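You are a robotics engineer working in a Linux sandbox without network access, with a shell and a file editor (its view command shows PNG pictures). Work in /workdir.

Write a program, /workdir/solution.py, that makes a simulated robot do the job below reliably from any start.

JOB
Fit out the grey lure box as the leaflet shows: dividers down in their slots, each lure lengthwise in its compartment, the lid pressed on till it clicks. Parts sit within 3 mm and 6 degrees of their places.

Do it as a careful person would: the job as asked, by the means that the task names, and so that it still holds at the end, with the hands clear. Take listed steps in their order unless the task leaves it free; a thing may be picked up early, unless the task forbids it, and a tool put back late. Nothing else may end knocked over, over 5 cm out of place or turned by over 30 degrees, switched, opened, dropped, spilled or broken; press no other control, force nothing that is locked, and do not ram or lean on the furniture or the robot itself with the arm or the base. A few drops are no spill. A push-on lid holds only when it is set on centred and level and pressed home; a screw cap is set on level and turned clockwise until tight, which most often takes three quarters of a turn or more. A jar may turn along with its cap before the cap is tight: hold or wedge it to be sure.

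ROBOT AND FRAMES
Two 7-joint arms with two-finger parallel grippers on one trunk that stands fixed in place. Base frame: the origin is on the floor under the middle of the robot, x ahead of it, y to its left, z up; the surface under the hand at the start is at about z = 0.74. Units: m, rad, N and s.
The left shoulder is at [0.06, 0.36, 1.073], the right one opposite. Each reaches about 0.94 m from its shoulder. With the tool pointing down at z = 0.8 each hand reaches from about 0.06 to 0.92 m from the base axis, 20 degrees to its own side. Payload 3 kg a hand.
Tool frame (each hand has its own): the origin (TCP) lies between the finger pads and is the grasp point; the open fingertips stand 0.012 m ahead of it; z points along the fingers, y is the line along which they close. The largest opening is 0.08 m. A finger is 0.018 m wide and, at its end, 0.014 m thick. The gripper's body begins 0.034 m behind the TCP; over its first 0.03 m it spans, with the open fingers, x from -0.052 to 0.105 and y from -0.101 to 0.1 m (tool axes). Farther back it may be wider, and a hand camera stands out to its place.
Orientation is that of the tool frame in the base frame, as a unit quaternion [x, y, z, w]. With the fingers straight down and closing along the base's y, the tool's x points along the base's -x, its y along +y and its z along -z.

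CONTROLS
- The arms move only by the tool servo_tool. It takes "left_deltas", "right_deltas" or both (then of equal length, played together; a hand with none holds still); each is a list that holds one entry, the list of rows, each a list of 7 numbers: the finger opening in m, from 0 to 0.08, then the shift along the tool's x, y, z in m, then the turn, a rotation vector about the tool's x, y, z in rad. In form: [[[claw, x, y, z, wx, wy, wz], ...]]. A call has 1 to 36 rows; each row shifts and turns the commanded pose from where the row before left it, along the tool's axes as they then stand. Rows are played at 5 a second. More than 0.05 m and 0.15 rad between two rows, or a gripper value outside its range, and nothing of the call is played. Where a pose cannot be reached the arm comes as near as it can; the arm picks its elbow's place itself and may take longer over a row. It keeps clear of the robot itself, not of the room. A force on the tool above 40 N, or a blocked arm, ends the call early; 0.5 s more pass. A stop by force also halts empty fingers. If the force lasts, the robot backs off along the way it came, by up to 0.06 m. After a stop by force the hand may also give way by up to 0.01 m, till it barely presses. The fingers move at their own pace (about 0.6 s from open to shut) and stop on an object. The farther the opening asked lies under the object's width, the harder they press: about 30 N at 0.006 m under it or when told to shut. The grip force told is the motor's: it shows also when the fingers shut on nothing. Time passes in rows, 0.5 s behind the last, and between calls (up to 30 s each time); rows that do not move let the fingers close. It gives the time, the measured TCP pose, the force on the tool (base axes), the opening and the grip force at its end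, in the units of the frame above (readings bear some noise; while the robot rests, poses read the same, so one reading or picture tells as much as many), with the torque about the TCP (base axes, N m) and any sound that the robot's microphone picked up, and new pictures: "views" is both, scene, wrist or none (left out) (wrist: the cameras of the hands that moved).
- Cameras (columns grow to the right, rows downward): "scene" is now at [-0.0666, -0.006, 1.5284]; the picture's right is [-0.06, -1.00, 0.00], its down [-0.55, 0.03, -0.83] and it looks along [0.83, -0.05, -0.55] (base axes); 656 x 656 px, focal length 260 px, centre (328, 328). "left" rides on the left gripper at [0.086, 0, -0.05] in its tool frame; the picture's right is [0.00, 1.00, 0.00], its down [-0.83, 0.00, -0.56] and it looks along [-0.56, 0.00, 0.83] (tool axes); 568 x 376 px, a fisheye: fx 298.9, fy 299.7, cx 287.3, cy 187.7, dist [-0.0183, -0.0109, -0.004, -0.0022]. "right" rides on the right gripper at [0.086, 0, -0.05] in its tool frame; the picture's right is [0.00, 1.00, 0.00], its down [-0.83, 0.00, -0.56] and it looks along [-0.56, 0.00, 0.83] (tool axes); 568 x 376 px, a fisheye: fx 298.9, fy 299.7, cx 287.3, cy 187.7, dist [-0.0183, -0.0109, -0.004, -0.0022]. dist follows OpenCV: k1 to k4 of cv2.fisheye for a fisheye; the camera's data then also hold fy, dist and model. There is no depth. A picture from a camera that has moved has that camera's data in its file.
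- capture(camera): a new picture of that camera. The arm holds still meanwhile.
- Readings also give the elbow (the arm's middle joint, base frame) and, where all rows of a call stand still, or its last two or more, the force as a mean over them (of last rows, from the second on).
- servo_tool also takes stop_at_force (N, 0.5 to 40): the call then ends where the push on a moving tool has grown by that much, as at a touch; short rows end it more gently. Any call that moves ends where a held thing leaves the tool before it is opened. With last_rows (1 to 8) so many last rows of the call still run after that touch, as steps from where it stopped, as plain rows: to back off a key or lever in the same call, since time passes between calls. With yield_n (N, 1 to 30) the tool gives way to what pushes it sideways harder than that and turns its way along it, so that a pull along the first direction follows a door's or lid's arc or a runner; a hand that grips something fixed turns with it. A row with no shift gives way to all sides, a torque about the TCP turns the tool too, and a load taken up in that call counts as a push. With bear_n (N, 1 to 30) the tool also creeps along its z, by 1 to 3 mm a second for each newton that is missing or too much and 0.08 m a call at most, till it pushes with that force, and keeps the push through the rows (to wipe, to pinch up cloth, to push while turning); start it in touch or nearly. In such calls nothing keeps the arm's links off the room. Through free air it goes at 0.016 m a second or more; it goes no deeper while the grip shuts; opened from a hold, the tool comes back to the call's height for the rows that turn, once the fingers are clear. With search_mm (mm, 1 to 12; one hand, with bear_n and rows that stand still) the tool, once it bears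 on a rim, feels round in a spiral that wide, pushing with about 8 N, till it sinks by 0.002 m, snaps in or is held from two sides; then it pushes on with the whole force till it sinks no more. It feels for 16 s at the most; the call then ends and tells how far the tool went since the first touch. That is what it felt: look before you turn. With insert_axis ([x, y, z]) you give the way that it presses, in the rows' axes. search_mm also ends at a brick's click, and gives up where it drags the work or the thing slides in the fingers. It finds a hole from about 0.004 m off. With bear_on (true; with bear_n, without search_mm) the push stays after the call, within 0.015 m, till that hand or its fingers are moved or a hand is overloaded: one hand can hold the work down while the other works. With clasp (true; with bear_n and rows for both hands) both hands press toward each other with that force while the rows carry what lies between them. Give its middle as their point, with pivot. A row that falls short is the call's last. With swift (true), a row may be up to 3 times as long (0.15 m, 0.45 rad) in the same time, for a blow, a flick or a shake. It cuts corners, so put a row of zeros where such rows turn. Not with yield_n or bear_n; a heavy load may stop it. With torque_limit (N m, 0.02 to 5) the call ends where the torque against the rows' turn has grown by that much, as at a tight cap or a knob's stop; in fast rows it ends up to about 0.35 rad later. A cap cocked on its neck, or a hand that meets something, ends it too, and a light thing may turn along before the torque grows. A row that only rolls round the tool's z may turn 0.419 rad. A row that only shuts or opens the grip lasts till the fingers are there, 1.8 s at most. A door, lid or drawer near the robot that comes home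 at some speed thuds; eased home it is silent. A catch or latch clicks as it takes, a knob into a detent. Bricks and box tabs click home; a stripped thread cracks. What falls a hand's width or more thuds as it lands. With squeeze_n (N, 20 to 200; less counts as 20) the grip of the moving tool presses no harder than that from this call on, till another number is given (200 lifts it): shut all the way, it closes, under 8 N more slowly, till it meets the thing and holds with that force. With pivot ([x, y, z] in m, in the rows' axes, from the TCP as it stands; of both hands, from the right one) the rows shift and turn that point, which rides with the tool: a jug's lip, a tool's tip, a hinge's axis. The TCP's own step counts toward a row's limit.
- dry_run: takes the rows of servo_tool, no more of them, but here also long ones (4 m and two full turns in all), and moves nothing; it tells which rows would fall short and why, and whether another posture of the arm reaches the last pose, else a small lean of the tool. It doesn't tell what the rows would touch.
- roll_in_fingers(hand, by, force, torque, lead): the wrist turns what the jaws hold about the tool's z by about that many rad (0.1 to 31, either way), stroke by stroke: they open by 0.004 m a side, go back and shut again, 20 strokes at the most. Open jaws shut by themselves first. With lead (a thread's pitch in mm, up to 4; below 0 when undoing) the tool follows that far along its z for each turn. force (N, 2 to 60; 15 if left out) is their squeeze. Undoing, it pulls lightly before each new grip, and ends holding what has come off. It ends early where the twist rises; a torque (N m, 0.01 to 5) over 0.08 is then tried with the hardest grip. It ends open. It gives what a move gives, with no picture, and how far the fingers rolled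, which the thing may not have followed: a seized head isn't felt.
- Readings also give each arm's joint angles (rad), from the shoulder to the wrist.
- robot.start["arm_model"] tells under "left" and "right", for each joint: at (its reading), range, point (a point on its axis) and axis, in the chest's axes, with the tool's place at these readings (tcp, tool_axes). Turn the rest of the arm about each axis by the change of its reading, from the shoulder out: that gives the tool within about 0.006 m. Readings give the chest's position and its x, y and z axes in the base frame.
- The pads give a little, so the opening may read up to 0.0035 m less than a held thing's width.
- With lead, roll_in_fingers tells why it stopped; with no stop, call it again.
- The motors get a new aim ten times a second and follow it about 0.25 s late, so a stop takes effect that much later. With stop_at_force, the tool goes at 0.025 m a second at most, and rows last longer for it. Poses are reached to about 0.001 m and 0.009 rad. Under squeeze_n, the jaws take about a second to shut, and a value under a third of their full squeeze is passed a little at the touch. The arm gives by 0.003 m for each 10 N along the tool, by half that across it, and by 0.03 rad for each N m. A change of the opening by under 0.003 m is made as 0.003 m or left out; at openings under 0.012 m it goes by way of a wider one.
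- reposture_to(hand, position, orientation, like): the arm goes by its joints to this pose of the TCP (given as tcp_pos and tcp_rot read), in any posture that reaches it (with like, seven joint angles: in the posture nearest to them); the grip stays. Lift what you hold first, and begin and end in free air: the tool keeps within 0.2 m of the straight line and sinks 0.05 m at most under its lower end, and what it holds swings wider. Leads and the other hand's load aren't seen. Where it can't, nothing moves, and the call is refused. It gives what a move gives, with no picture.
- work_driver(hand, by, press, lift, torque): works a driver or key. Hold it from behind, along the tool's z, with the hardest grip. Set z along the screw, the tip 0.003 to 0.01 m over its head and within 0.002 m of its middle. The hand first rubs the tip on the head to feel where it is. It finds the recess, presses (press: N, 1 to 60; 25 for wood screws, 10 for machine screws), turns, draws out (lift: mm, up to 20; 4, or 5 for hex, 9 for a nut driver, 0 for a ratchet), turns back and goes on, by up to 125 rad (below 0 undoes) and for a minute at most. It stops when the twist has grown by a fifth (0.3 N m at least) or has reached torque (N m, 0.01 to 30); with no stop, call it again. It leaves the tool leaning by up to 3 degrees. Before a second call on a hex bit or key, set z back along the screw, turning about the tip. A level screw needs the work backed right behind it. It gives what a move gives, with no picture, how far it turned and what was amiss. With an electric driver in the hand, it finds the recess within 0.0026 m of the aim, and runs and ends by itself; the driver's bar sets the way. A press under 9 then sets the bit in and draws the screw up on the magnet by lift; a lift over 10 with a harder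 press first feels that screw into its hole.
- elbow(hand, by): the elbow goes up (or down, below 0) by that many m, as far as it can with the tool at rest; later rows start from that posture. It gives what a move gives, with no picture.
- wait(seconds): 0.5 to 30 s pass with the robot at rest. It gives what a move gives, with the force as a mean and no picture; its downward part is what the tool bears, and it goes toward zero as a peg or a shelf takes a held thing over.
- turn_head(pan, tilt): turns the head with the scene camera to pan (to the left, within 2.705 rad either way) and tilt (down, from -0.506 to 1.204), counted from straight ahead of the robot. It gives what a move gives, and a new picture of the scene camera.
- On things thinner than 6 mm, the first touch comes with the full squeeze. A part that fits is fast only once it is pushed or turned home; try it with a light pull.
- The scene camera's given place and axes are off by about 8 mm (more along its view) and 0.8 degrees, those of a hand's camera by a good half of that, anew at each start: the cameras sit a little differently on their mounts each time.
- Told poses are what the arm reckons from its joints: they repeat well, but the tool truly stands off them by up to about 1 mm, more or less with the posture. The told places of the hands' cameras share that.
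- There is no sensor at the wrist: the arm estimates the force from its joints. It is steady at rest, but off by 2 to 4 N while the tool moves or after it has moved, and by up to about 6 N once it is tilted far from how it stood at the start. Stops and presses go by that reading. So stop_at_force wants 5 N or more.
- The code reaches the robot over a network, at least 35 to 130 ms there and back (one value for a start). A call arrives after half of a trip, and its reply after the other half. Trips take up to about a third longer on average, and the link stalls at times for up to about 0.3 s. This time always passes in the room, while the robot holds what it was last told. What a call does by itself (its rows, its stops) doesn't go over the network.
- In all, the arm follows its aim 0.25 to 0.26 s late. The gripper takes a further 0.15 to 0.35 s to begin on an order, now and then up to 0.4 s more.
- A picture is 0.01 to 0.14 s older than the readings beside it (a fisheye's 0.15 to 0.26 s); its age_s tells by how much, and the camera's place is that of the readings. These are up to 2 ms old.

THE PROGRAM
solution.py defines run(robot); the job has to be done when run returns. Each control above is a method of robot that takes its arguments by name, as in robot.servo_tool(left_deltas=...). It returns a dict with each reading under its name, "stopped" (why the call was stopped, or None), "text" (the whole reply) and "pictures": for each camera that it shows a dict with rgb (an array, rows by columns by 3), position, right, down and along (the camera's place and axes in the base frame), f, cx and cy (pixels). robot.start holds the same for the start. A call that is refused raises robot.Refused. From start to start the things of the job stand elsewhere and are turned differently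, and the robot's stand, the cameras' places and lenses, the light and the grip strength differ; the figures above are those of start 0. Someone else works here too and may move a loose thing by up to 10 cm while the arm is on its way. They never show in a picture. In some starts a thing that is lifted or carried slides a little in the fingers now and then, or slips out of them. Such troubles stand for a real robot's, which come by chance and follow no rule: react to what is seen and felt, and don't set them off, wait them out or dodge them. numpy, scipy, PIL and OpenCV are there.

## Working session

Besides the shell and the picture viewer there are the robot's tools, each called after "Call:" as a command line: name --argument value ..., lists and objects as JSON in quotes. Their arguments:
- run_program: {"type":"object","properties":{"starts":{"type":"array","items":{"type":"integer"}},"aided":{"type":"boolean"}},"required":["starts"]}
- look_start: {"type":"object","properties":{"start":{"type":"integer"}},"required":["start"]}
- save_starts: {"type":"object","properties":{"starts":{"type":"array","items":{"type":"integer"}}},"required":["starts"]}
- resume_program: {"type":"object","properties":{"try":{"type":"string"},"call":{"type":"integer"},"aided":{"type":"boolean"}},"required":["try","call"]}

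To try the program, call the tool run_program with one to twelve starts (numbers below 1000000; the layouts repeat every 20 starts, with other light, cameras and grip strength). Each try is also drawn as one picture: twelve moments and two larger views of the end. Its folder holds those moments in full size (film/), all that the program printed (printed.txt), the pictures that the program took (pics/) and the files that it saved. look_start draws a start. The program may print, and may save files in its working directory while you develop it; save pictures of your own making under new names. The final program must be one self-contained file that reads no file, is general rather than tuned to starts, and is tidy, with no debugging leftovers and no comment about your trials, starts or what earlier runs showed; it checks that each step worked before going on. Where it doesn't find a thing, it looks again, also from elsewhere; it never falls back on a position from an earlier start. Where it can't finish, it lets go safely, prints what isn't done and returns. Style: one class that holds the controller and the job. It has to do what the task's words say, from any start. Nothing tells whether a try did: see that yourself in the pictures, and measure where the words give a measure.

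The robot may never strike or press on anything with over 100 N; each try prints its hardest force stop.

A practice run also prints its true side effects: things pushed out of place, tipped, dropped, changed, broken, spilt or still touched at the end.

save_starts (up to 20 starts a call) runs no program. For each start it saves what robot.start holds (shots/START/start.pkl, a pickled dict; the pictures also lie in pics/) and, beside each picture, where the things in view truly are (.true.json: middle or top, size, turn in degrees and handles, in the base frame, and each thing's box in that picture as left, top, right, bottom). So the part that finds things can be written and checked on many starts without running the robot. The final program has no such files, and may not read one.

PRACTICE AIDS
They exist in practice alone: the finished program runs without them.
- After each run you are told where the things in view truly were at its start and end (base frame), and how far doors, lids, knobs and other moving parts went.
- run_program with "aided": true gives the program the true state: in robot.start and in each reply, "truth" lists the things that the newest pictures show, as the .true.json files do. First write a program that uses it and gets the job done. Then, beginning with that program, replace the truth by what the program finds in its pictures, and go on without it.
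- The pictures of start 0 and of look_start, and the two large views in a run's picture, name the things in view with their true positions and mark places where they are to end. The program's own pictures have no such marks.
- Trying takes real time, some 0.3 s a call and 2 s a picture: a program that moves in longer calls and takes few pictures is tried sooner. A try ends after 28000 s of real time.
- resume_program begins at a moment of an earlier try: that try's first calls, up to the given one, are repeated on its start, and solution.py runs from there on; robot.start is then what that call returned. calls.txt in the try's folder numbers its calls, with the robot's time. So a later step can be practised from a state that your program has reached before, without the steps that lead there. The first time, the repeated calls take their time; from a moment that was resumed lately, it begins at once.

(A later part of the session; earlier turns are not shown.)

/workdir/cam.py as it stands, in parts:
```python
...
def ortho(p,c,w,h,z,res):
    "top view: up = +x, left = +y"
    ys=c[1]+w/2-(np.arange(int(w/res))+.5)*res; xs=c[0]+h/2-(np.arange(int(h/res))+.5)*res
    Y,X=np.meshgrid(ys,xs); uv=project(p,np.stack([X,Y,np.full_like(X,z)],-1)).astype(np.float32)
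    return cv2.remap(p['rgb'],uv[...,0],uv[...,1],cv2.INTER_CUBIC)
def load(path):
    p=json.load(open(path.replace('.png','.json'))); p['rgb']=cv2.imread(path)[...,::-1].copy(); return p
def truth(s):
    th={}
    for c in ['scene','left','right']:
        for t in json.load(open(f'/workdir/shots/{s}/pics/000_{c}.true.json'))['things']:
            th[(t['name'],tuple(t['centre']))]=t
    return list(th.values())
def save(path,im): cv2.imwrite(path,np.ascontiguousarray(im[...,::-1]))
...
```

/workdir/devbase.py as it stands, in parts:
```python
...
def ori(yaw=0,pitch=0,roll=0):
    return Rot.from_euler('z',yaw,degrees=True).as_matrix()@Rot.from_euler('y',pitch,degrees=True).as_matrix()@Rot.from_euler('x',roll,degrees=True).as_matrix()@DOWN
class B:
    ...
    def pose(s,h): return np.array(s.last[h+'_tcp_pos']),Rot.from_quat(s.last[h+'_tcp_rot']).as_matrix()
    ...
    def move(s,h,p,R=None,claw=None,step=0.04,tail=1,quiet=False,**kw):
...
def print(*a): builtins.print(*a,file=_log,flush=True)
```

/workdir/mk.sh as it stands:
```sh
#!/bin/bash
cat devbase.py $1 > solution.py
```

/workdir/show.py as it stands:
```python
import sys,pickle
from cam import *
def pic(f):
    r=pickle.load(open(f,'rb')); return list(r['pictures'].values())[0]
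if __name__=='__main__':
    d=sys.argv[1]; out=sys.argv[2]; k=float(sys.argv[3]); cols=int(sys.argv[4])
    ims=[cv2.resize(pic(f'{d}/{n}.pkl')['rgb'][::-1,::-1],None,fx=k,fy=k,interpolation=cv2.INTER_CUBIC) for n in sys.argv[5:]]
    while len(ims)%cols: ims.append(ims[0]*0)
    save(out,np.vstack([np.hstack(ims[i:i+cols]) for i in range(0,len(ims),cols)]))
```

Call:
resume_program --try "011_start1" --call 107 --aided true

```text
start 1: the program ran to its end; ended at 208 s after 45 calls; force stops 0; side effects: none; picture: runs/016_start1/film.png
truly, at the start (base frame, m): orange divider middle [0.558, -0.015, 0.771], turned -90.0 degrees; orange divider middle [0.558, -0.057, 0.771], turned -90.0 degrees; orange divider middle [0.558, -0.099, 0.771], turned -90.0 degrees; orange divider middle [0.558, -0.141, 0.771], turned -90.0 degrees; green minnow lure middle [0.68, -0.045, 0.762], turned -75.0 degrees; blue minnow lure middle [0.755, 0.21, 0.762], turned -75.0 degrees; pink popper lure middle [0.625, -0.045, 0.763], turned -88.0 degrees; purple pencil lure middle [0.755, 0.08, 0.762], turned -74.0 degrees; red crankbait lure middle [0.625, -0.155, 0.763], turned -80.0 degrees; yellow crankbait lure middle [0.775, 0.32, 0.763], turned -80.0 degrees; black crankbait lure middle [0.735, -0.045, 0.763], turned -80.0 degrees; clear lid middle [0.605, 0.495, 0.767], turned 104.0 degrees; grey lure box middle [0.625, 0.15, 0.771], turned -90.0 degrees; lure packing board middle [0.67, 0.15, 0.753], turned -90.0 degrees
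truly, at the end (base frame, m): orange divider middle [0.558, -0.015, 0.771], turned -90.0 degrees; orange divider middle [0.558, -0.057, 0.771], turned -90.0 degrees; orange divider middle [0.558, -0.099, 0.771], turned -90.0 degrees; orange divider middle [0.558, -0.141, 0.771], turned -90.0 degrees; green minnow lure middle [0.672, 0.203, 0.766], turned -90.0 degrees; blue minnow lure middle [0.661, 0.095, 0.768], turned -9.0 degrees; pink popper lure middle [0.625, 0.203, 0.767], turned -91.0 degrees; purple pencil lure middle [0.624, 0.097, 0.766], turned -94.0 degrees; red crankbait lure middle [0.58, 0.22, 0.767], turned -92.0 degrees; yellow crankbait lure middle [0.775, 0.32, 0.763], turned -77.0 degrees; black crankbait lure middle [0.581, 0.079, 0.767], turned -93.0 degrees; clear lid middle [0.605, 0.495, 0.767], turned 104.0 degrees; grey lure box middle [0.625, 0.15, 0.771], turned -90.0 degrees; lure packing board middle [0.67, 0.15, 0.753], turned -90.0 degrees; lure box leaflet middle [0.946, 0.172, 0.873], turned -93.0 degrees
```

```bash
cd /workdir; grep -v '^l \[.*0.85 *\]' runs/016_start1/log.txt | cut -c1-100; python3 - <<'EOF'
from show import *
import glob
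ims=[]
for f in sorted(glob.glob('runs/016_start1/o*.pkl'),key=lambda f:-int(f.split('/o')[1][:-4])):
    im=pic(f)['rgb'][::-1,::-1][0:200,134:434]
    ims.append(cv2.resize(im,None,fx=1.5,fy=1.5,interpolation=cv2.INTER_CUBIC))
while len(ims)<8: ims.append(ims[0]*0)
save('v/a.png',np.vstack([np.hstack(ims[:4]),np.hstack(ims[4:])]))
EOF
```

```text
l [0.6685 0.0881 0.8801] err [-0.4 -0.5 -0.1] [-0.3 -0.2  0.1] F [0.9, -1.3, -1.9] gap 0.0 18.5   t 
## 1 blue [ 37. -55. 768.] [0.758, 0.779] box [  0.   0. 771.] -90.0
OFF 0.016
l [0.678 0.085 0.775] err [ 1.  -0.3 12.1] [-0.3 -0.2  0. ] F [-0.7, 1.4, -2.6] gap 0.0 17.7 stopped
## 2 blue [ 36. -55. 768.] [0.758, 0.779] box [  0.   0. 771.] -90.0
OFF 0.014
l [0.675 0.085 0.775] err [-0.1  0.5 16.3] [-0.3 -0.1  0. ] F [2.0, -1.8, -0.1] gap 0.0 18.4 stopped
## 3 blue [ 36. -55. 768.] [0.758, 0.779] box [  0.   0. 771.] -90.0
OFF 0.012
l [0.673 0.085 0.775] err [-0.2 -0.1 16.2] [-0.3 -0.1  0. ] F [1.3, -1.2, -1.3] gap 0.0 18.0 stopped
## 4 blue [ 36. -55. 768.] [0.758, 0.779] box [  0.   0. 771.] -90.0
OFF 0.011
l [0.672 0.085 0.775] err [-0.2 -0.4 16.2] [-0.3 -0.1  0. ] F [-2.3, -0.3, -0.3] gap 0.0 18.3 stoppe
## 5 blue [ 36. -55. 768.] [0.758, 0.779] box [  0.   0. 771.] -90.0
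OFF 0.01
l [0.671 0.085 0.775] err [-0.1  0.2 16.2] [-0.3 -0.1  0. ] F [-0.4, -0.1, 0.4] gap 0.0 18.4 stopped
## 6 blue [ 36. -55. 768.] [0.758, 0.779] box [  0.   0. 771.] -90.0
OFF 0.009
l [0.67  0.085 0.775] err [-0.4  0.1 16.1] [-0.3 -0.2  0. ] F [3.3, 0.9, 0.8] gap 0.0 18.3 stopped i
## 7 blue [ 36. -55. 768.] [0.758, 0.779] box [  0.   0. 771.] -90.0
OFF 0.008
l [0.669 0.085 0.775] err [ 0.3 -0.6 16.3] [-0.3 -0.1  0. ] F [1.6, 0.5, -1.0] gap 0.0 18.2 stopped 
## 8 blue [ 36. -55. 768.] [0.758, 0.779] box [  0.   0. 771.] -90.0
```

View /workdir/v/a.png

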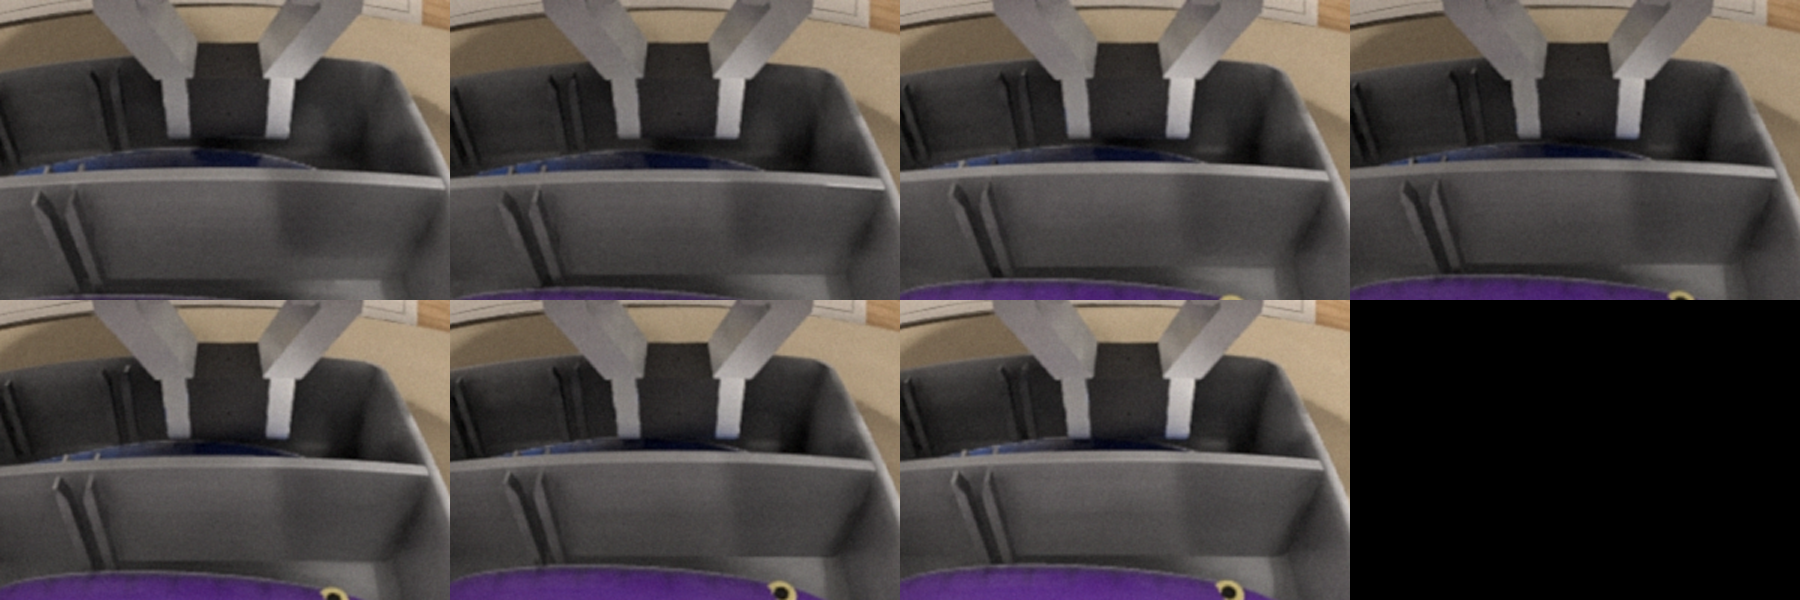

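```bash
cd /workdir; cat > e15.py <<'EOF'
def run(robot):
    b=B(robot); T={t['name'].split()[0]:t for t in robot.start['truth']}
    c=np.array(T['grey']['centre']); c[2]=0
    rng=np.random.default_rng(int(c[0]*1000+c[1]*7000+5000))
    b.move('left',[0.40,0.55,1.02],ori(),quiet=True)
    h='right'; R=ori(90)
    def where(n,tr=None):
        L=[t for t in (tr or robot.capture(camera=h)['truth']) if n in t['name']]
        return L[0] if L else None
    def mv(p,R,**k): return b.move(h,p,R,quiet=True,**k)
    def seq(L,**kw):
        rows=[]
        for p,Q,claw,tail in L:
            rows+=b.rows(h,p,Q,claw,0.03)+[[claw,0,0,0,0,0,0]]*tail; b.cmd[h]=(np.array(p,float),Q); b.claw[h]=claw
        b.last=robot.servo_tool(**{h+'_deltas':[rows]},**kw)
        if b.last['stopped']: b.cmd[h]=(b.pose(h)[0],Q)
        return b.last
    home=c+[0.02,-0.20,0]
    for n,o,P in (('pink',0.010,(0,-.195,.763)),('green',0.010,(.055,-.195,.762)),('red',0.006,(0,-.305,.763)),('black',0.006,(.11,-.195,.763))):
        P=c+P; mv([*P[:2],0.88],R,claw=0.04); mv([*P[:2],0.87],R,tail=20); t=where(n)
        if t is None: continue
        home=P.copy() if n!='pink' else P+[0.005,0,0]; P=np.array(t['centre']); top=t['foot_top_z'][1]
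        for k in range(45):
            pitch=rng.choice([0,0,2,-2,5,-5]); roll=rng.choice([0,0,0.2,-0.2,0.5,-0.5,1.5,-1.5]); H=0.029+rng.uniform(-0.001,0.001)
            p=P+[0,-o,0]; p[2]=home[2]
            seq([([*p[:2],0.80],R,0.036,0),(p+[0,0,0.006],R,0.036,2),(p+[0,0,0.006],R,0,3)]); g=b.last[h+'_finger_gap']
            if g<0.012 or b.last['stopped']:
                mv([*p[:2],0.88],R,claw=0.04); P=np.array(where(n)['centre']); continue
            q=home+[0,-o,0.006+H]
            seq([(p+[0,0,0.02],R,0,0),(q,ori(90,pitch,roll),0,2)])
            if b.last['stopped']:
                mv([*p[:2],0.88],R,claw=0.04); P=np.array(where(n)['centre']); continue
            Q=b.pose(h)[1]; rv=Rot.from_matrix(Q@R.T).as_rotvec(degrees=True)
            t1=where(n,seq([(q,b.cmd[h][1],0.036,3)],views='wrist')['truth'])
            if t1 is None: print(n,'lost'); break
            P=np.array(t1['centre'])
            print('DROP',n,pitch,roll,round(H,4),*np.round(rv[:2],2),*np.round((P-home)*1000).astype(int),round(t1['foot_top_z'][1]-top,3))
            if abs(t1['foot_top_z'][1]-top)>0.0015: break
        mv(b.cmd[h][0]+[0,0,0.06],R)
EOF
./mk.sh e15.py
```

```text
(no output)
```

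Call:
run_program --starts '[0,4,6,7]' --aided true

```text
start 0: the program ran to its end; ended at 713 s after 447 calls; force stops 58, the hardest at 56 N; side effects: none; picture: runs/017_start0/film.png
truly, at the start (base frame, m): orange divider middle [0.558, -0.215, 0.771], turned -90.0 degrees; orange divider middle [0.558, -0.257, 0.771], turned -90.0 degrees; orange divider middle [0.558, -0.299, 0.771], turned -90.0 degrees; orange divider middle [0.558, -0.341, 0.771], turned -90.0 degrees; green minnow lure middle [0.68, -0.245, 0.762], turned -76.0 degrees; blue minnow lure middle [0.755, 0.01, 0.762], turned -76.0 degrees; pink popper lure middle [0.625, -0.245, 0.763], turned -88.0 degrees; purple pencil lure middle [0.755, -0.12, 0.762], turned -76.0 degrees; red crankbait lure middle [0.625, -0.355, 0.763], turned -81.0 degrees; yellow crankbait lure middle [0.775, 0.12, 0.763], turned -81.0 degrees; black crankbait lure middle [0.735, -0.245, 0.763], turned -81.0 degrees; clear lid middle [0.625, 0.223, 0.767], turned 61.0 degrees; grey lure box middle [0.625, -0.05, 0.771], turned -90.0 degrees; lure packing board middle [0.67, -0.05, 0.753], turned -90.0 degrees
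truly, at the end (base frame, m): orange divider middle [0.558, -0.215, 0.771], turned -90.0 degrees; orange divider middle [0.555, -0.257, 0.771], turned -90.0 degrees; orange divider middle [0.558, -0.299, 0.771], turned -90.0 degrees; orange divider middle [0.558, -0.341, 0.771], turned -90.0 degrees; green minnow lure middle [0.613, -0.241, 0.762], turned 110.0 degrees; blue minnow lure middle [0.755, 0.01, 0.762], turned -74.0 degrees; pink popper lure middle [0.592, -0.246, 0.764], turned 5.0 degrees; purple pencil lure middle [0.755, -0.12, 0.762], turned -73.0 degrees; red crankbait lure middle [0.594, -0.355, 0.765], turned -3.0 degrees; yellow crankbait lure middle [0.775, 0.12, 0.763], turned -80.0 degrees; black crankbait lure middle [0.639, -0.229, 0.763], turned 106.0 degrees; clear lid middle [0.625, 0.223, 0.767], turned 61.0 degrees; grey lure box middle [0.625, -0.05, 0.771], turned -90.0 degrees; lure packing board middle [0.67, -0.05, 0.753], turned -90.0 degrees; lure box leaflet middle [0.963, -0.07, 0.873], turned -95.0 degrees

start 4: the program ran to its end; ended at 774 s after 460 calls; force stops 48, the hardest at 64 N; side effects: none; picture: runs/017_start4/film.png
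truly, at the start (base frame, m): orange divider middle [0.508, -0.215, 0.771], turned -90.0 degrees; orange divider middle [0.508, -0.257, 0.771], turned -90.0 degrees; orange divider middle [0.508, -0.299, 0.771], turned -90.0 degrees; orange divider middle [0.508, -0.341, 0.771], turned -90.0 degrees; green minnow lure middle [0.63, -0.245, 0.762], turned -75.0 degrees; blue minnow lure middle [0.705, 0.01, 0.762], turned -75.0 degrees; pink popper lure middle [0.575, -0.245, 0.763], turned -88.0 degrees; purple pencil lure middle [0.705, -0.12, 0.762], turned -74.0 degrees; red crankbait lure middle [0.575, -0.355, 0.763], turned -80.0 degrees; yellow crankbait lure middle [0.725, 0.12, 0.763], turned -80.0 degrees; black crankbait lure middle [0.685, -0.245, 0.763], turned -80.0 degrees; clear lid middle [0.557, 0.187, 0.767], turned 91.0 degrees; grey lure box middle [0.575, -0.05, 0.771], turned -90.0 degrees; lure packing board middle [0.62, -0.05, 0.753], turned -90.0 degrees; lure box leaflet middle [0.918, -0.063, 0.873], turned -91.0 degrees
truly, at the end (base frame, m): orange divider middle [0.508, -0.215, 0.771], turned -90.0 degrees; orange divider middle [0.518, -0.257, 0.771], turned -89.0 degrees; orange divider middle [0.508, -0.299, 0.771], turned -90.0 degrees; orange divider middle [0.508, -0.341, 0.771], turned -90.0 degrees; green minnow lure middle [0.599, -0.243, 0.762], turned -74.0 degrees; blue minnow lure middle [0.705, 0.01, 0.762], turned -74.0 degrees; pink popper lure middle [0.548, -0.244, 0.763], turned 95.0 degrees; purple pencil lure middle [0.705, -0.12, 0.762], turned -73.0 degrees; red crankbait lure middle [0.543, -0.354, 0.764], turned 165.0 degrees; yellow crankbait lure middle [0.725, 0.12, 0.763], turned -79.0 degrees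; black crankbait lure middle [0.662, -0.241, 0.766], turned 157.0 degrees; clear lid middle [0.557, 0.187, 0.767], turned 91.0 degrees; lure packing board middle [0.62, -0.05, 0.753], turned -90.0 degrees; grey lure box middle [0.575, -0.05, 0.771], turned -90.0 degrees; lure box leaflet middle [0.918, -0.063, 0.873], turned -91.0 degrees

start 6: the program ran to its end; ended at 673 s after 416 calls; force stops 37, the hardest at 58 N; side effects: none; picture: runs/017_start6/film.png
truly, at the start (base frame, m): orange divider middle [0.408, -0.165, 0.771], turned -90.0 degrees; orange divider middle [0.408, -0.207, 0.771], turned -90.0 degrees; orange divider middle [0.408, -0.249, 0.771], turned -90.0 degrees; orange divider middle [0.408, -0.291, 0.771], turned -90.0 degrees; green minnow lure middle [0.53, -0.195, 0.762], turned -76.0 degrees; blue minnow lure middle [0.605, 0.06, 0.762], turned -76.0 degrees; pink popper lure middle [0.475, -0.195, 0.763], turned -88.0 degrees; purple pencil lure middle [0.605, -0.07, 0.762], turned -76.0 degrees; red crankbait lure middle [0.475, -0.305, 0.763], turned -81.0 degrees; yellow crankbait lure middle [0.625, 0.17, 0.763], turned -81.0 degrees; black crankbait lure middle [0.585, -0.195, 0.763], turned -81.0 degrees; clear lid middle [0.48, 0.252, 0.767], turned -90.0 degrees; lure box leaflet middle [0.795, 0.017, 0.873], turned -88.0 degrees; lure packing board middle [0.52, 0.0, 0.753], turned -90.0 degrees; grey lure box middle [0.475, 0.0, 0.771], turned -90.0 degrees
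truly, at the end (base frame, m): orange divider middle [0.408, -0.165, 0.771], turned -90.0 degrees; orange divider middle [0.408, -0.207, 0.771], turned -90.0 degrees; orange divider middle [0.408, -0.249, 0.771], turned -90.0 degrees; orange divider middle [0.408, -0.291, 0.771], turned -90.0 degrees; green minnow lure middle [0.496, -0.192, 0.762], turned 104.0 degrees; blue minnow lure middle [0.605, 0.06, 0.762], turned -76.0 degrees; pink popper lure middle [0.453, -0.197, 0.764], turned -177.0 degrees; purple pencil lure middle [0.605, -0.07, 0.762], turned -75.0 degrees; red crankbait lure middle [0.443, -0.307, 0.763], turned -169.0 degrees; yellow crankbait lure middle [0.625, 0.17, 0.763], turned -81.0 degrees; black crankbait lure middle [0.591, -0.195, 0.763], turned -7.0 degrees; clear lid middle [0.48, 0.252, 0.767], turned -90.0 degrees; lure packing board middle [0.52, 0.0, 0.753], turned -90.0 degrees; grey lure box middle [0.475, 0.0, 0.771], turned -90.0 degrees; lure box leaflet middle [0.795, 0.017, 0.873], turned -88.0 degrees

start 7: the program ran to its end; ended at 931 s after 557 calls; force stops 47, the hardest at 45 N; side effects: none; picture: runs/017_start7/film.png
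truly, at the start (base frame, m): orange divider middle [0.458, -0.065, 0.771], turned -90.0 degrees; orange divider middle [0.458, -0.107, 0.771], turned -90.0 degrees; orange divider middle [0.458, -0.149, 0.771], turned -90.0 degrees; orange divider middle [0.458, -0.191, 0.771], turned -90.0 degrees; green minnow lure middle [0.58, -0.095, 0.762], turned -76.0 degrees; blue minnow lure middle [0.655, 0.16, 0.762], turned -76.0 degrees; pink popper lure middle [0.525, -0.095, 0.763], turned -88.0 degrees; purple pencil lure middle [0.655, 0.03, 0.762], turned -76.0 degrees; red crankbait lure middle [0.525, -0.205, 0.763], turned -81.0 degrees; yellow crankbait lure middle [0.675, 0.27, 0.763], turned -81.0 degrees; black crankbait lure middle [0.635, -0.095, 0.763], turned -81.0 degrees; clear lid middle [0.53, 0.352, 0.767], turned -90.0 degrees; grey lure box middle [0.525, 0.1, 0.771], turned -90.0 degrees; lure packing board middle [0.57, 0.1, 0.753], turned -90.0 degrees
truly, at the end (base frame, m): orange divider middle [0.458, -0.065, 0.771], turned -90.0 degrees; orange divider middle [0.459, -0.107, 0.771], turned -90.0 degrees; orange divider middle [0.459, -0.149, 0.771], turned -90.0 degrees; orange divider middle [0.459, -0.191, 0.771], turned -90.0 degrees; green minnow lure middle [0.577, -0.094, 0.762], turned 103.0 degrees; blue minnow lure middle [0.655, 0.161, 0.762], turned -77.0 degrees; pink popper lure middle [0.525, -0.095, 0.763], turned -90.0 degrees; purple pencil lure middle [0.655, 0.031, 0.762], turned -77.0 degrees; red crankbait lure middle [0.561, -0.205, 0.763], turned 99.0 degrees; yellow crankbait lure middle [0.675, 0.271, 0.763], turned -82.0 degrees; black crankbait lure middle [0.698, -0.078, 0.763], turned 108.0 degrees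; clear lid middle [0.53, 0.352, 0.767], turned -90.0 degrees; lure box leaflet middle [0.857, 0.045, 0.873], turned -85.0 degrees; lure packing board middle [0.57, 0.1, 0.753], turned -90.0 degrees; grey lure box middle [0.525, 0.1, 0.771], turned -90.0 degrees
```

```bash
cd /workdir; cat runs/017_start*/log.txt | grep DROP > v/d.txt; python3 - <<'EOF'
import numpy as np, collections
L=[l.split() for l in open('v/d.txt')]
print(len(L))
tab=collections.defaultdict(lambda:[0,0,0])
for l in L:
    bad=abs(int(l[7]))>8 or abs(float(l[10]))>0.0015; mid=not bad and np.hypot(int(l[7]),int(l[8]))>3.5
    for k in (('p',float(l[2])),('r',float(l[3])),('n',l[1])): tab[k][0]+=1; tab[k][1]+=bad; tab[k][2]+=mid
    if bad: print(' '.join(l))
for k in sorted(tab): print(k,tab[k])
EOF
```

```text
275
DROP pink -2 1.5 0.0291 2.03 1.22 -33 -1 0 0.0
DROP green 0 -0.5 0.0287 -0.24 2.84 -33 0 0 0.0
DROP green 0 0.2 0.0286 -0.08 3.32 -9 1 2 0.007
DROP red -2 0.5 0.0284 1.86 3.64 -30 0 2 0.008
DROP black 2 0.0 0.0298 -2.03 3.16 -40 -1 0 0.0
DROP black -2 -0.2 0.0295 1.78 4.21 -51 2 0 0.0
DROP pink 0 1.5 0.0292 0.0 1.46 -34 1 0 0.0
DROP green 0 0.0 0.0287 -1.78 5.84 -30 4 0 0.0
DROP green 0 1.5 0.0292 -1.38 7.54 -29 1 0 0.0
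DROP green 0 1.5 0.0282 -1.62 7.3 -28 1 0 0.0
DROP green 0 0.5 0.028 -1.46 6.49 -30 4 0 0.0
DROP green 0 0.0 0.0297 -1.54 6.08 -30 2 0 0.0
DROP green 0 0.5 0.0299 -1.46 6.0 -30 1 0 0.0
DROP green -2 0.5 0.0295 0.73 6.4 -28 3 0 0.0
DROP green 0 -0.2 0.0285 -1.62 5.84 -31 4 0 0.0
DROP green 0 -1.5 0.0297 -1.62 4.05 -30 0 0 0.0
DROP green 0 0.0 0.0282 -1.54 5.59 -30 0 0 0.0
DROP green 0 1.5 0.0281 -1.54 7.21 -31 4 0 0.0
DROP green 0 0.5 0.0285 -1.3 6.32 -31 2 0 0.0
DROP red 0 0.0 0.0287 -1.38 5.76 -30 2 0 0.0
DROP red 2 0.2 0.0299 -3.08 5.67 -32 1 1 0.002
DROP black 5 1.5 0.0296 -6.08 5.43 -20 -4 0 0.0
DROP black 0 -1.5 0.0295 -0.97 2.27 -33 8 0 0.0
DROP black -2 1.5 0.0299 1.05 5.27 -34 0 0 0.0
DROP black -2 0.5 0.0291 1.05 4.62 -39 14 0 0.0
DROP black -2 1.5 0.0281 1.05 5.6 -40 0 0 0.0
DROP black 0 0.0 0.0282 -1.13 3.89 -37 2 0 0.0
DROP black -2 0.0 0.0283 1.05 3.81 -40 13 0 0.0
DROP black 2 1.5 0.0296 -2.92 5.51 -38 -7 0 0.0
DROP black 0 0.5 0.0288 -1.13 4.22 -39 1 0 0.0
DROP black -2 -1.5 0.0296 0.89 2.51 -38 0 0 0.0
DROP black 2 -0.5 0.0298 -2.92 3.4 -37 1 0 0.0
DROP black 2 -1.5 0.0297 -2.76 2.43 -36 2 0 0.0
DROP black 0 0.0 0.0285 -0.97 4.05 -39 2 0 0.0
DROP black 0 -0.2 0.0289 -0.97 3.73 -38 -1 0 0.0
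DROP black -2 0.2 0.0297 1.22 4.46 -37 0 0 0.0
DROP black 2 0.2 0.0286 -2.76 4.22 -43 -11 0 0.0
DROP black 0 0.0 0.0297 -0.73 3.97 -37 7 0 0.0
DROP black -2 0.2 0.0295 1.05 4.29 -23 4 3 0.006
DROP pink 2 -0.2 0.0292 -2.03 -0.41 21 0 1 0.002
DROP green -2 0.0 0.0286 1.62 13.65 -33 4 0 0.0
DROP green 0 -0.2 0.0294 -0.24 13.73 -31 -1 0 0.0
DROP green -2 -0.5 0.0288 1.95 12.99 -18 2 2 0.005
DROP black 0 0.2 0.0289 -0.16 12.17 -33 1 0 0.0
DROP black 0 0.2 0.0297 0.0 12.18 -32 -1 0 0.0
DROP black 0 -1.5 0.03 0.0 10.71 40 1 0 0.0
DROP black 0 0.0 0.0297 -0.16 12.18 -33 1 0 0.0
DROP black -2 -0.5 0.0283 1.79 11.69 -32 1 0 0.0
DROP black 2 0.2 0.0287 -2.03 12.43 -34 2 0 0.0
DROP black 0 0.5 0.0283 -0.16 12.5 -36 13 0 0.0
DROP black 2 -0.5 0.0291 -2.03 10.31 -32 -1 0 0.0
DROP black 0 0.5 0.0296 -0.16 11.2 -33 4 0 0.0
DROP black 0 0.0 0.0292 -0.08 10.79 -34 0 0 0.0
DROP black 0 -0.5 0.0297 -0.08 10.3 -31 0 0 0.0
DROP black 0 -1.5 0.0284 -0.32 9.08 -33 4 0 0.0
DROP green 0 -0.5 0.0296 0.16 -0.65 33 0 0 0.0
DROP green 2 -0.2 0.0286 -0.89 -10.79 63 4 0 0.0
DROP green 0 -0.2 0.0285 0.16 -9.41 31 4 0 0.0
DROP green 2 -0.5 0.0292 -1.54 -9.82 32 -2 0 0.0
DROP green 0 0.2 0.0293 -0.0 -8.92 29 2 0 0.0
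DROP red -2 0.0 0.0284 2.03 -5.59 37 0 0 0.0
DROP red 2 -0.2 0.0288 -1.78 -6.0 34 1 0 0.0
DROP red -2 0.2 0.0281 2.11 -5.68 35 2 0 0.0
DROP red 0 -0.2 0.0285 0.16 -5.84 35 -1 0 0.0
DROP red -2 -1.5 0.0285 2.35 -7.38 36 0 0 0.0
('n', 'black') [84, 32, np.int64(26)]
('n', 'green') [72, 22, np.int64(18)]
('n', 'pink') [50, 3, np.int64(1)]
('n', 'red') [69, 8, np.int64(18)]
('p', -5.0) [36, 0, np.int64(15)]
('p', -2.0) [49, 17, np.int64(11)]
('p', 0.0) [90, 35, np.int64(8)]
('p', 2.0) [52, 12, np.int64(10)]
('p', 5.0) [48, 1, np.int64(19)]
('r', -1.5) [31, 7, np.int64(11)]
('r', -0.5) [47, 8, np.int64(14)]
('r', -0.2) [28, 9, np.int64(7)]
('r', 0.0) [64, 13, np.int64(11)]
('r', 0.2) [33, 10, np.int64(4)]
('r', 0.5) [41, 9, np.int64(9)]
('r', 1.5) [31, 9, np.int64(7)]
```

```bash
cd /workdir; python3 - <<'EOF'
import numpy as np, collections
L=[l.split() for l in open('v/d.txt')]
edges=[0,.12,.3,.6,1,2,3,5,20]
tab=collections.defaultdict(lambda:[0,0,[]])
for l in L:
    bad=abs(int(l[7]))>8 or abs(float(l[10]))>0.0015
    r=abs(float(l[6])); p=abs(float(l[5]))
    k=(edges[np.searchsorted(edges,r,side='right')-1], 0 if p<0.5 else 2 if p<3.3 else 5)
    tab[k][0]+=1; tab[k][1]+=bad
for e in edges[:-1]: print(e,[tab[(e,p)][:2] for p in (0,2,5)])
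for l in L:
    if abs(float(l[5]))>3.3 and abs(float(l[6]))>3: print(*l[1:2],*l[5:],end=' | ')
EOF
```

```text
0 [[4, 0], [7, 0], [7, 0]]
0.12 [[6, 0], [3, 0], [4, 0]]
0.3 [[3, 0], [7, 1], [2, 0]]
0.6 [[3, 1], [1, 0], [3, 0]]
1 [[6, 1], [5, 1], [3, 0]]
2 [[4, 1], [6, 3], [6, 0]]
3 [[16, 1], [40, 15], [15, 0]]
5 [[27, 13], [51, 27], [46, 1]]
red -5.11 3.16 3 -1 0 0.0 | red -5.27 3.32 0 -2 0 0.0 | red -5.19 3.73 3 -2 0 0.0 | red 4.7 3.08 4 4 0 0.0 | red -4.94 4.62 3 -2 0 0.0 | red 4.62 3.16 3 4 0 0.0 | red -5.43 4.62 3 -2 0 0.0 | red -5.19 3.24 3 -3 0 0.0 | green -3.48 6.4 -7 2 0 0.0 | green 3.49 5.92 -5 3 0 0.0 | green -3.49 5.92 -6 2 0 0.0 | green 3.4 5.51 -2 3 0 0.0 | green 3.32 4.13 3 4 0 0.0 | green -6.73 5.27 2 -2 0 0.0 | green -3.65 6.08 -3 -1 0 0.0 | green -3.65 6.41 -3 5 0 0.0 | green -6.73 5.92 -2 1 0 0.0 | green -6.41 6.25 3 0 0 0.0 | green -6.74 6.25 1 1 0 0.0 | green 3.33 6.25 3 3 0 0.0 | green -6.57 6.24 -2 -1 0 0.0 | green -6.49 6.16 -3 2 0 0.0 | green -6.41 5.27 -3 -1 0 0.0 | green -6.33 5.68 -2 1 0 0.0 | green -3.49 5.11 -3 1 0 0.0 | red -3.32 5.59 3 0 0 0.0 | red 3.57 5.67 4 5 0 0.0 | red -6.41 7.05 -2 -4 0 0.0 | red 3.89 6.0 0 2 0 0.0 | black -6.08 5.43 -20 -4 0 0.0 | black 3.89 4.05 1 1 0 0.0 | black 3.97 3.81 2 -1 0 0.0 | black -6.0 3.89 -4 0 0 0.0 | black -5.92 4.14 0 4 0 0.0 | black -6.0 4.54 -2 0 0 0.0 | black 3.89 3.73 -3 1 0 0.0 | green -5.04 13.81 0 -1 0 0.0 | black 4.79 12.42 4 4 0 0.0 | black -4.87 10.72 5 2 0 0.0 | black -5.11 12.26 3 -1 0 0.0 | black -5.2 13.65 3 0 0 0.0 | black 5.04 13.81 3 1 0 0.0 | black -5.12 13.41 0 -3 0 0.0 | black 4.71 11.04 3 2 0 0.0 | black -5.03 9.09 5 -2 0 0.0 | black -5.11 11.93 3 1 0 0.0 | black -5.36 10.55 3 -1 0 0.0 | black 4.55 9.09 6 0 0 0.0 | green -3.73 -12.17 4 -1 0 0.0 | green -4.22 -9.9 -2 -3 0 0.0 | green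 -4.46 -9.17 2 -3 0 0.0 | green -4.62 -8.84 -2 -2 0 0.0 | green 5.11 -7.55 -7 2 0 0.0 | green 4.95 -7.71 -3 2 0 0.0 | green 4.87 -7.46 -3 1 0 0.0 | red -4.7 -7.3 1 0 0 0.0 | red 5.27 -5.6 -1 3 0 0.0 | red 5.11 -5.76 0 3 0 0.0 | red 5.35 -6.0 0 1 0 0.0 | red -4.87 -7.3 -1 2 0 0.0 | red -4.62 -5.6 0 1 0 0.0 | 
```

```bash
cd /workdir; python3 - <<'EOF'
from show import *
ims=[]
for s,n in [(0,'cal_left0'),(1,'cal_left4'),(2,'cal_right2'),(5,'cal_right3'),(10,'cal_left1'),(14,'cal_right4'),(0,'div1_over'),(5,'div2_over'),(10,'full')]:
    r=pickle.load(open(f'runs/006_start{s}/{n}.pkl','rb')); p=list(r['pictures'].values())[0]
    c=[t for t in truth(s) if 'grey' in t['name']][0]['centre']
    o=ortho(p,c,0.27,0.18,0.788,0.0005)[...,2]
    ims.append(np.repeat(o[...,None],3,2)); print({k:v for k,v in p.items() if k in('f','fy','cx','cy','dist','age_s')})
save('v/a.png',np.vstack([np.hstack(ims[i:i+3]) for i in (0,3,6)]))
print(p.keys(), r.keys())
EOF
```

```text
{'f': 298.9, 'cx': 287.3, 'cy': 187.7, 'fy': 299.7, 'dist': array([-0.0183, -0.0109, -0.004 , -0.0022]), 'age_s': 0.205}
{'f': 298.9, 'cx': 287.3, 'cy': 187.7, 'fy': 299.7, 'dist': array([-0.0183, -0.0109, -0.004 , -0.0022]), 'age_s': 0.223}
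{'f': 298.9, 'cx': 287.3, 'cy': 187.7, 'fy': 299.7, 'dist': array([-0.0183, -0.0109, -0.004 , -0.0022]), 'age_s': 0.231}
{'f': 298.9, 'cx': 287.3, 'cy': 187.7, 'fy': 299.7, 'dist': array([-0.0183, -0.0109, -0.004 , -0.0022]), 'age_s': 0.256}
{'f': 298.9, 'cx': 287.3, 'cy': 187.7, 'fy': 299.7, 'dist': array([-0.0183, -0.0109, -0.004 , -0.0022]), 'age_s': 0.188}
{'f': 298.9, 'cx': 287.3, 'cy': 187.7, 'fy': 299.7, 'dist': array([-0.0183, -0.0109, -0.004 , -0.0022]), 'age_s': 0.191}
{'f': 298.9, 'cx': 287.3, 'cy': 187.7, 'fy': 299.7, 'dist': array([-0.0183, -0.0109, -0.004 , -0.0022]), 'age_s': 0.209}
{'f': 298.9, 'cx': 287.3, 'cy': 187.7, 'fy': 299.7, 'dist': array([-0.0183, -0.0109, -0.004 , -0.0022]), 'age_s': 0.212}
{'f': 298.9, 'cx': 287.3, 'cy': 187.7, 'fy': 299.7, 'dist': array([-0.0183, -0.0109, -0.004 , -0.0022]), 'age_s': 0.214}
dict_keys(['position', 'right', 'down', 'along', 'f', 'cx', 'cy', 'fy', 'dist', 'model', 'age_s', 'rgb']) dict_keys(['stopped', 'text', 'taken', 'truth', 'pictures', 'pose', 'gap'])
```

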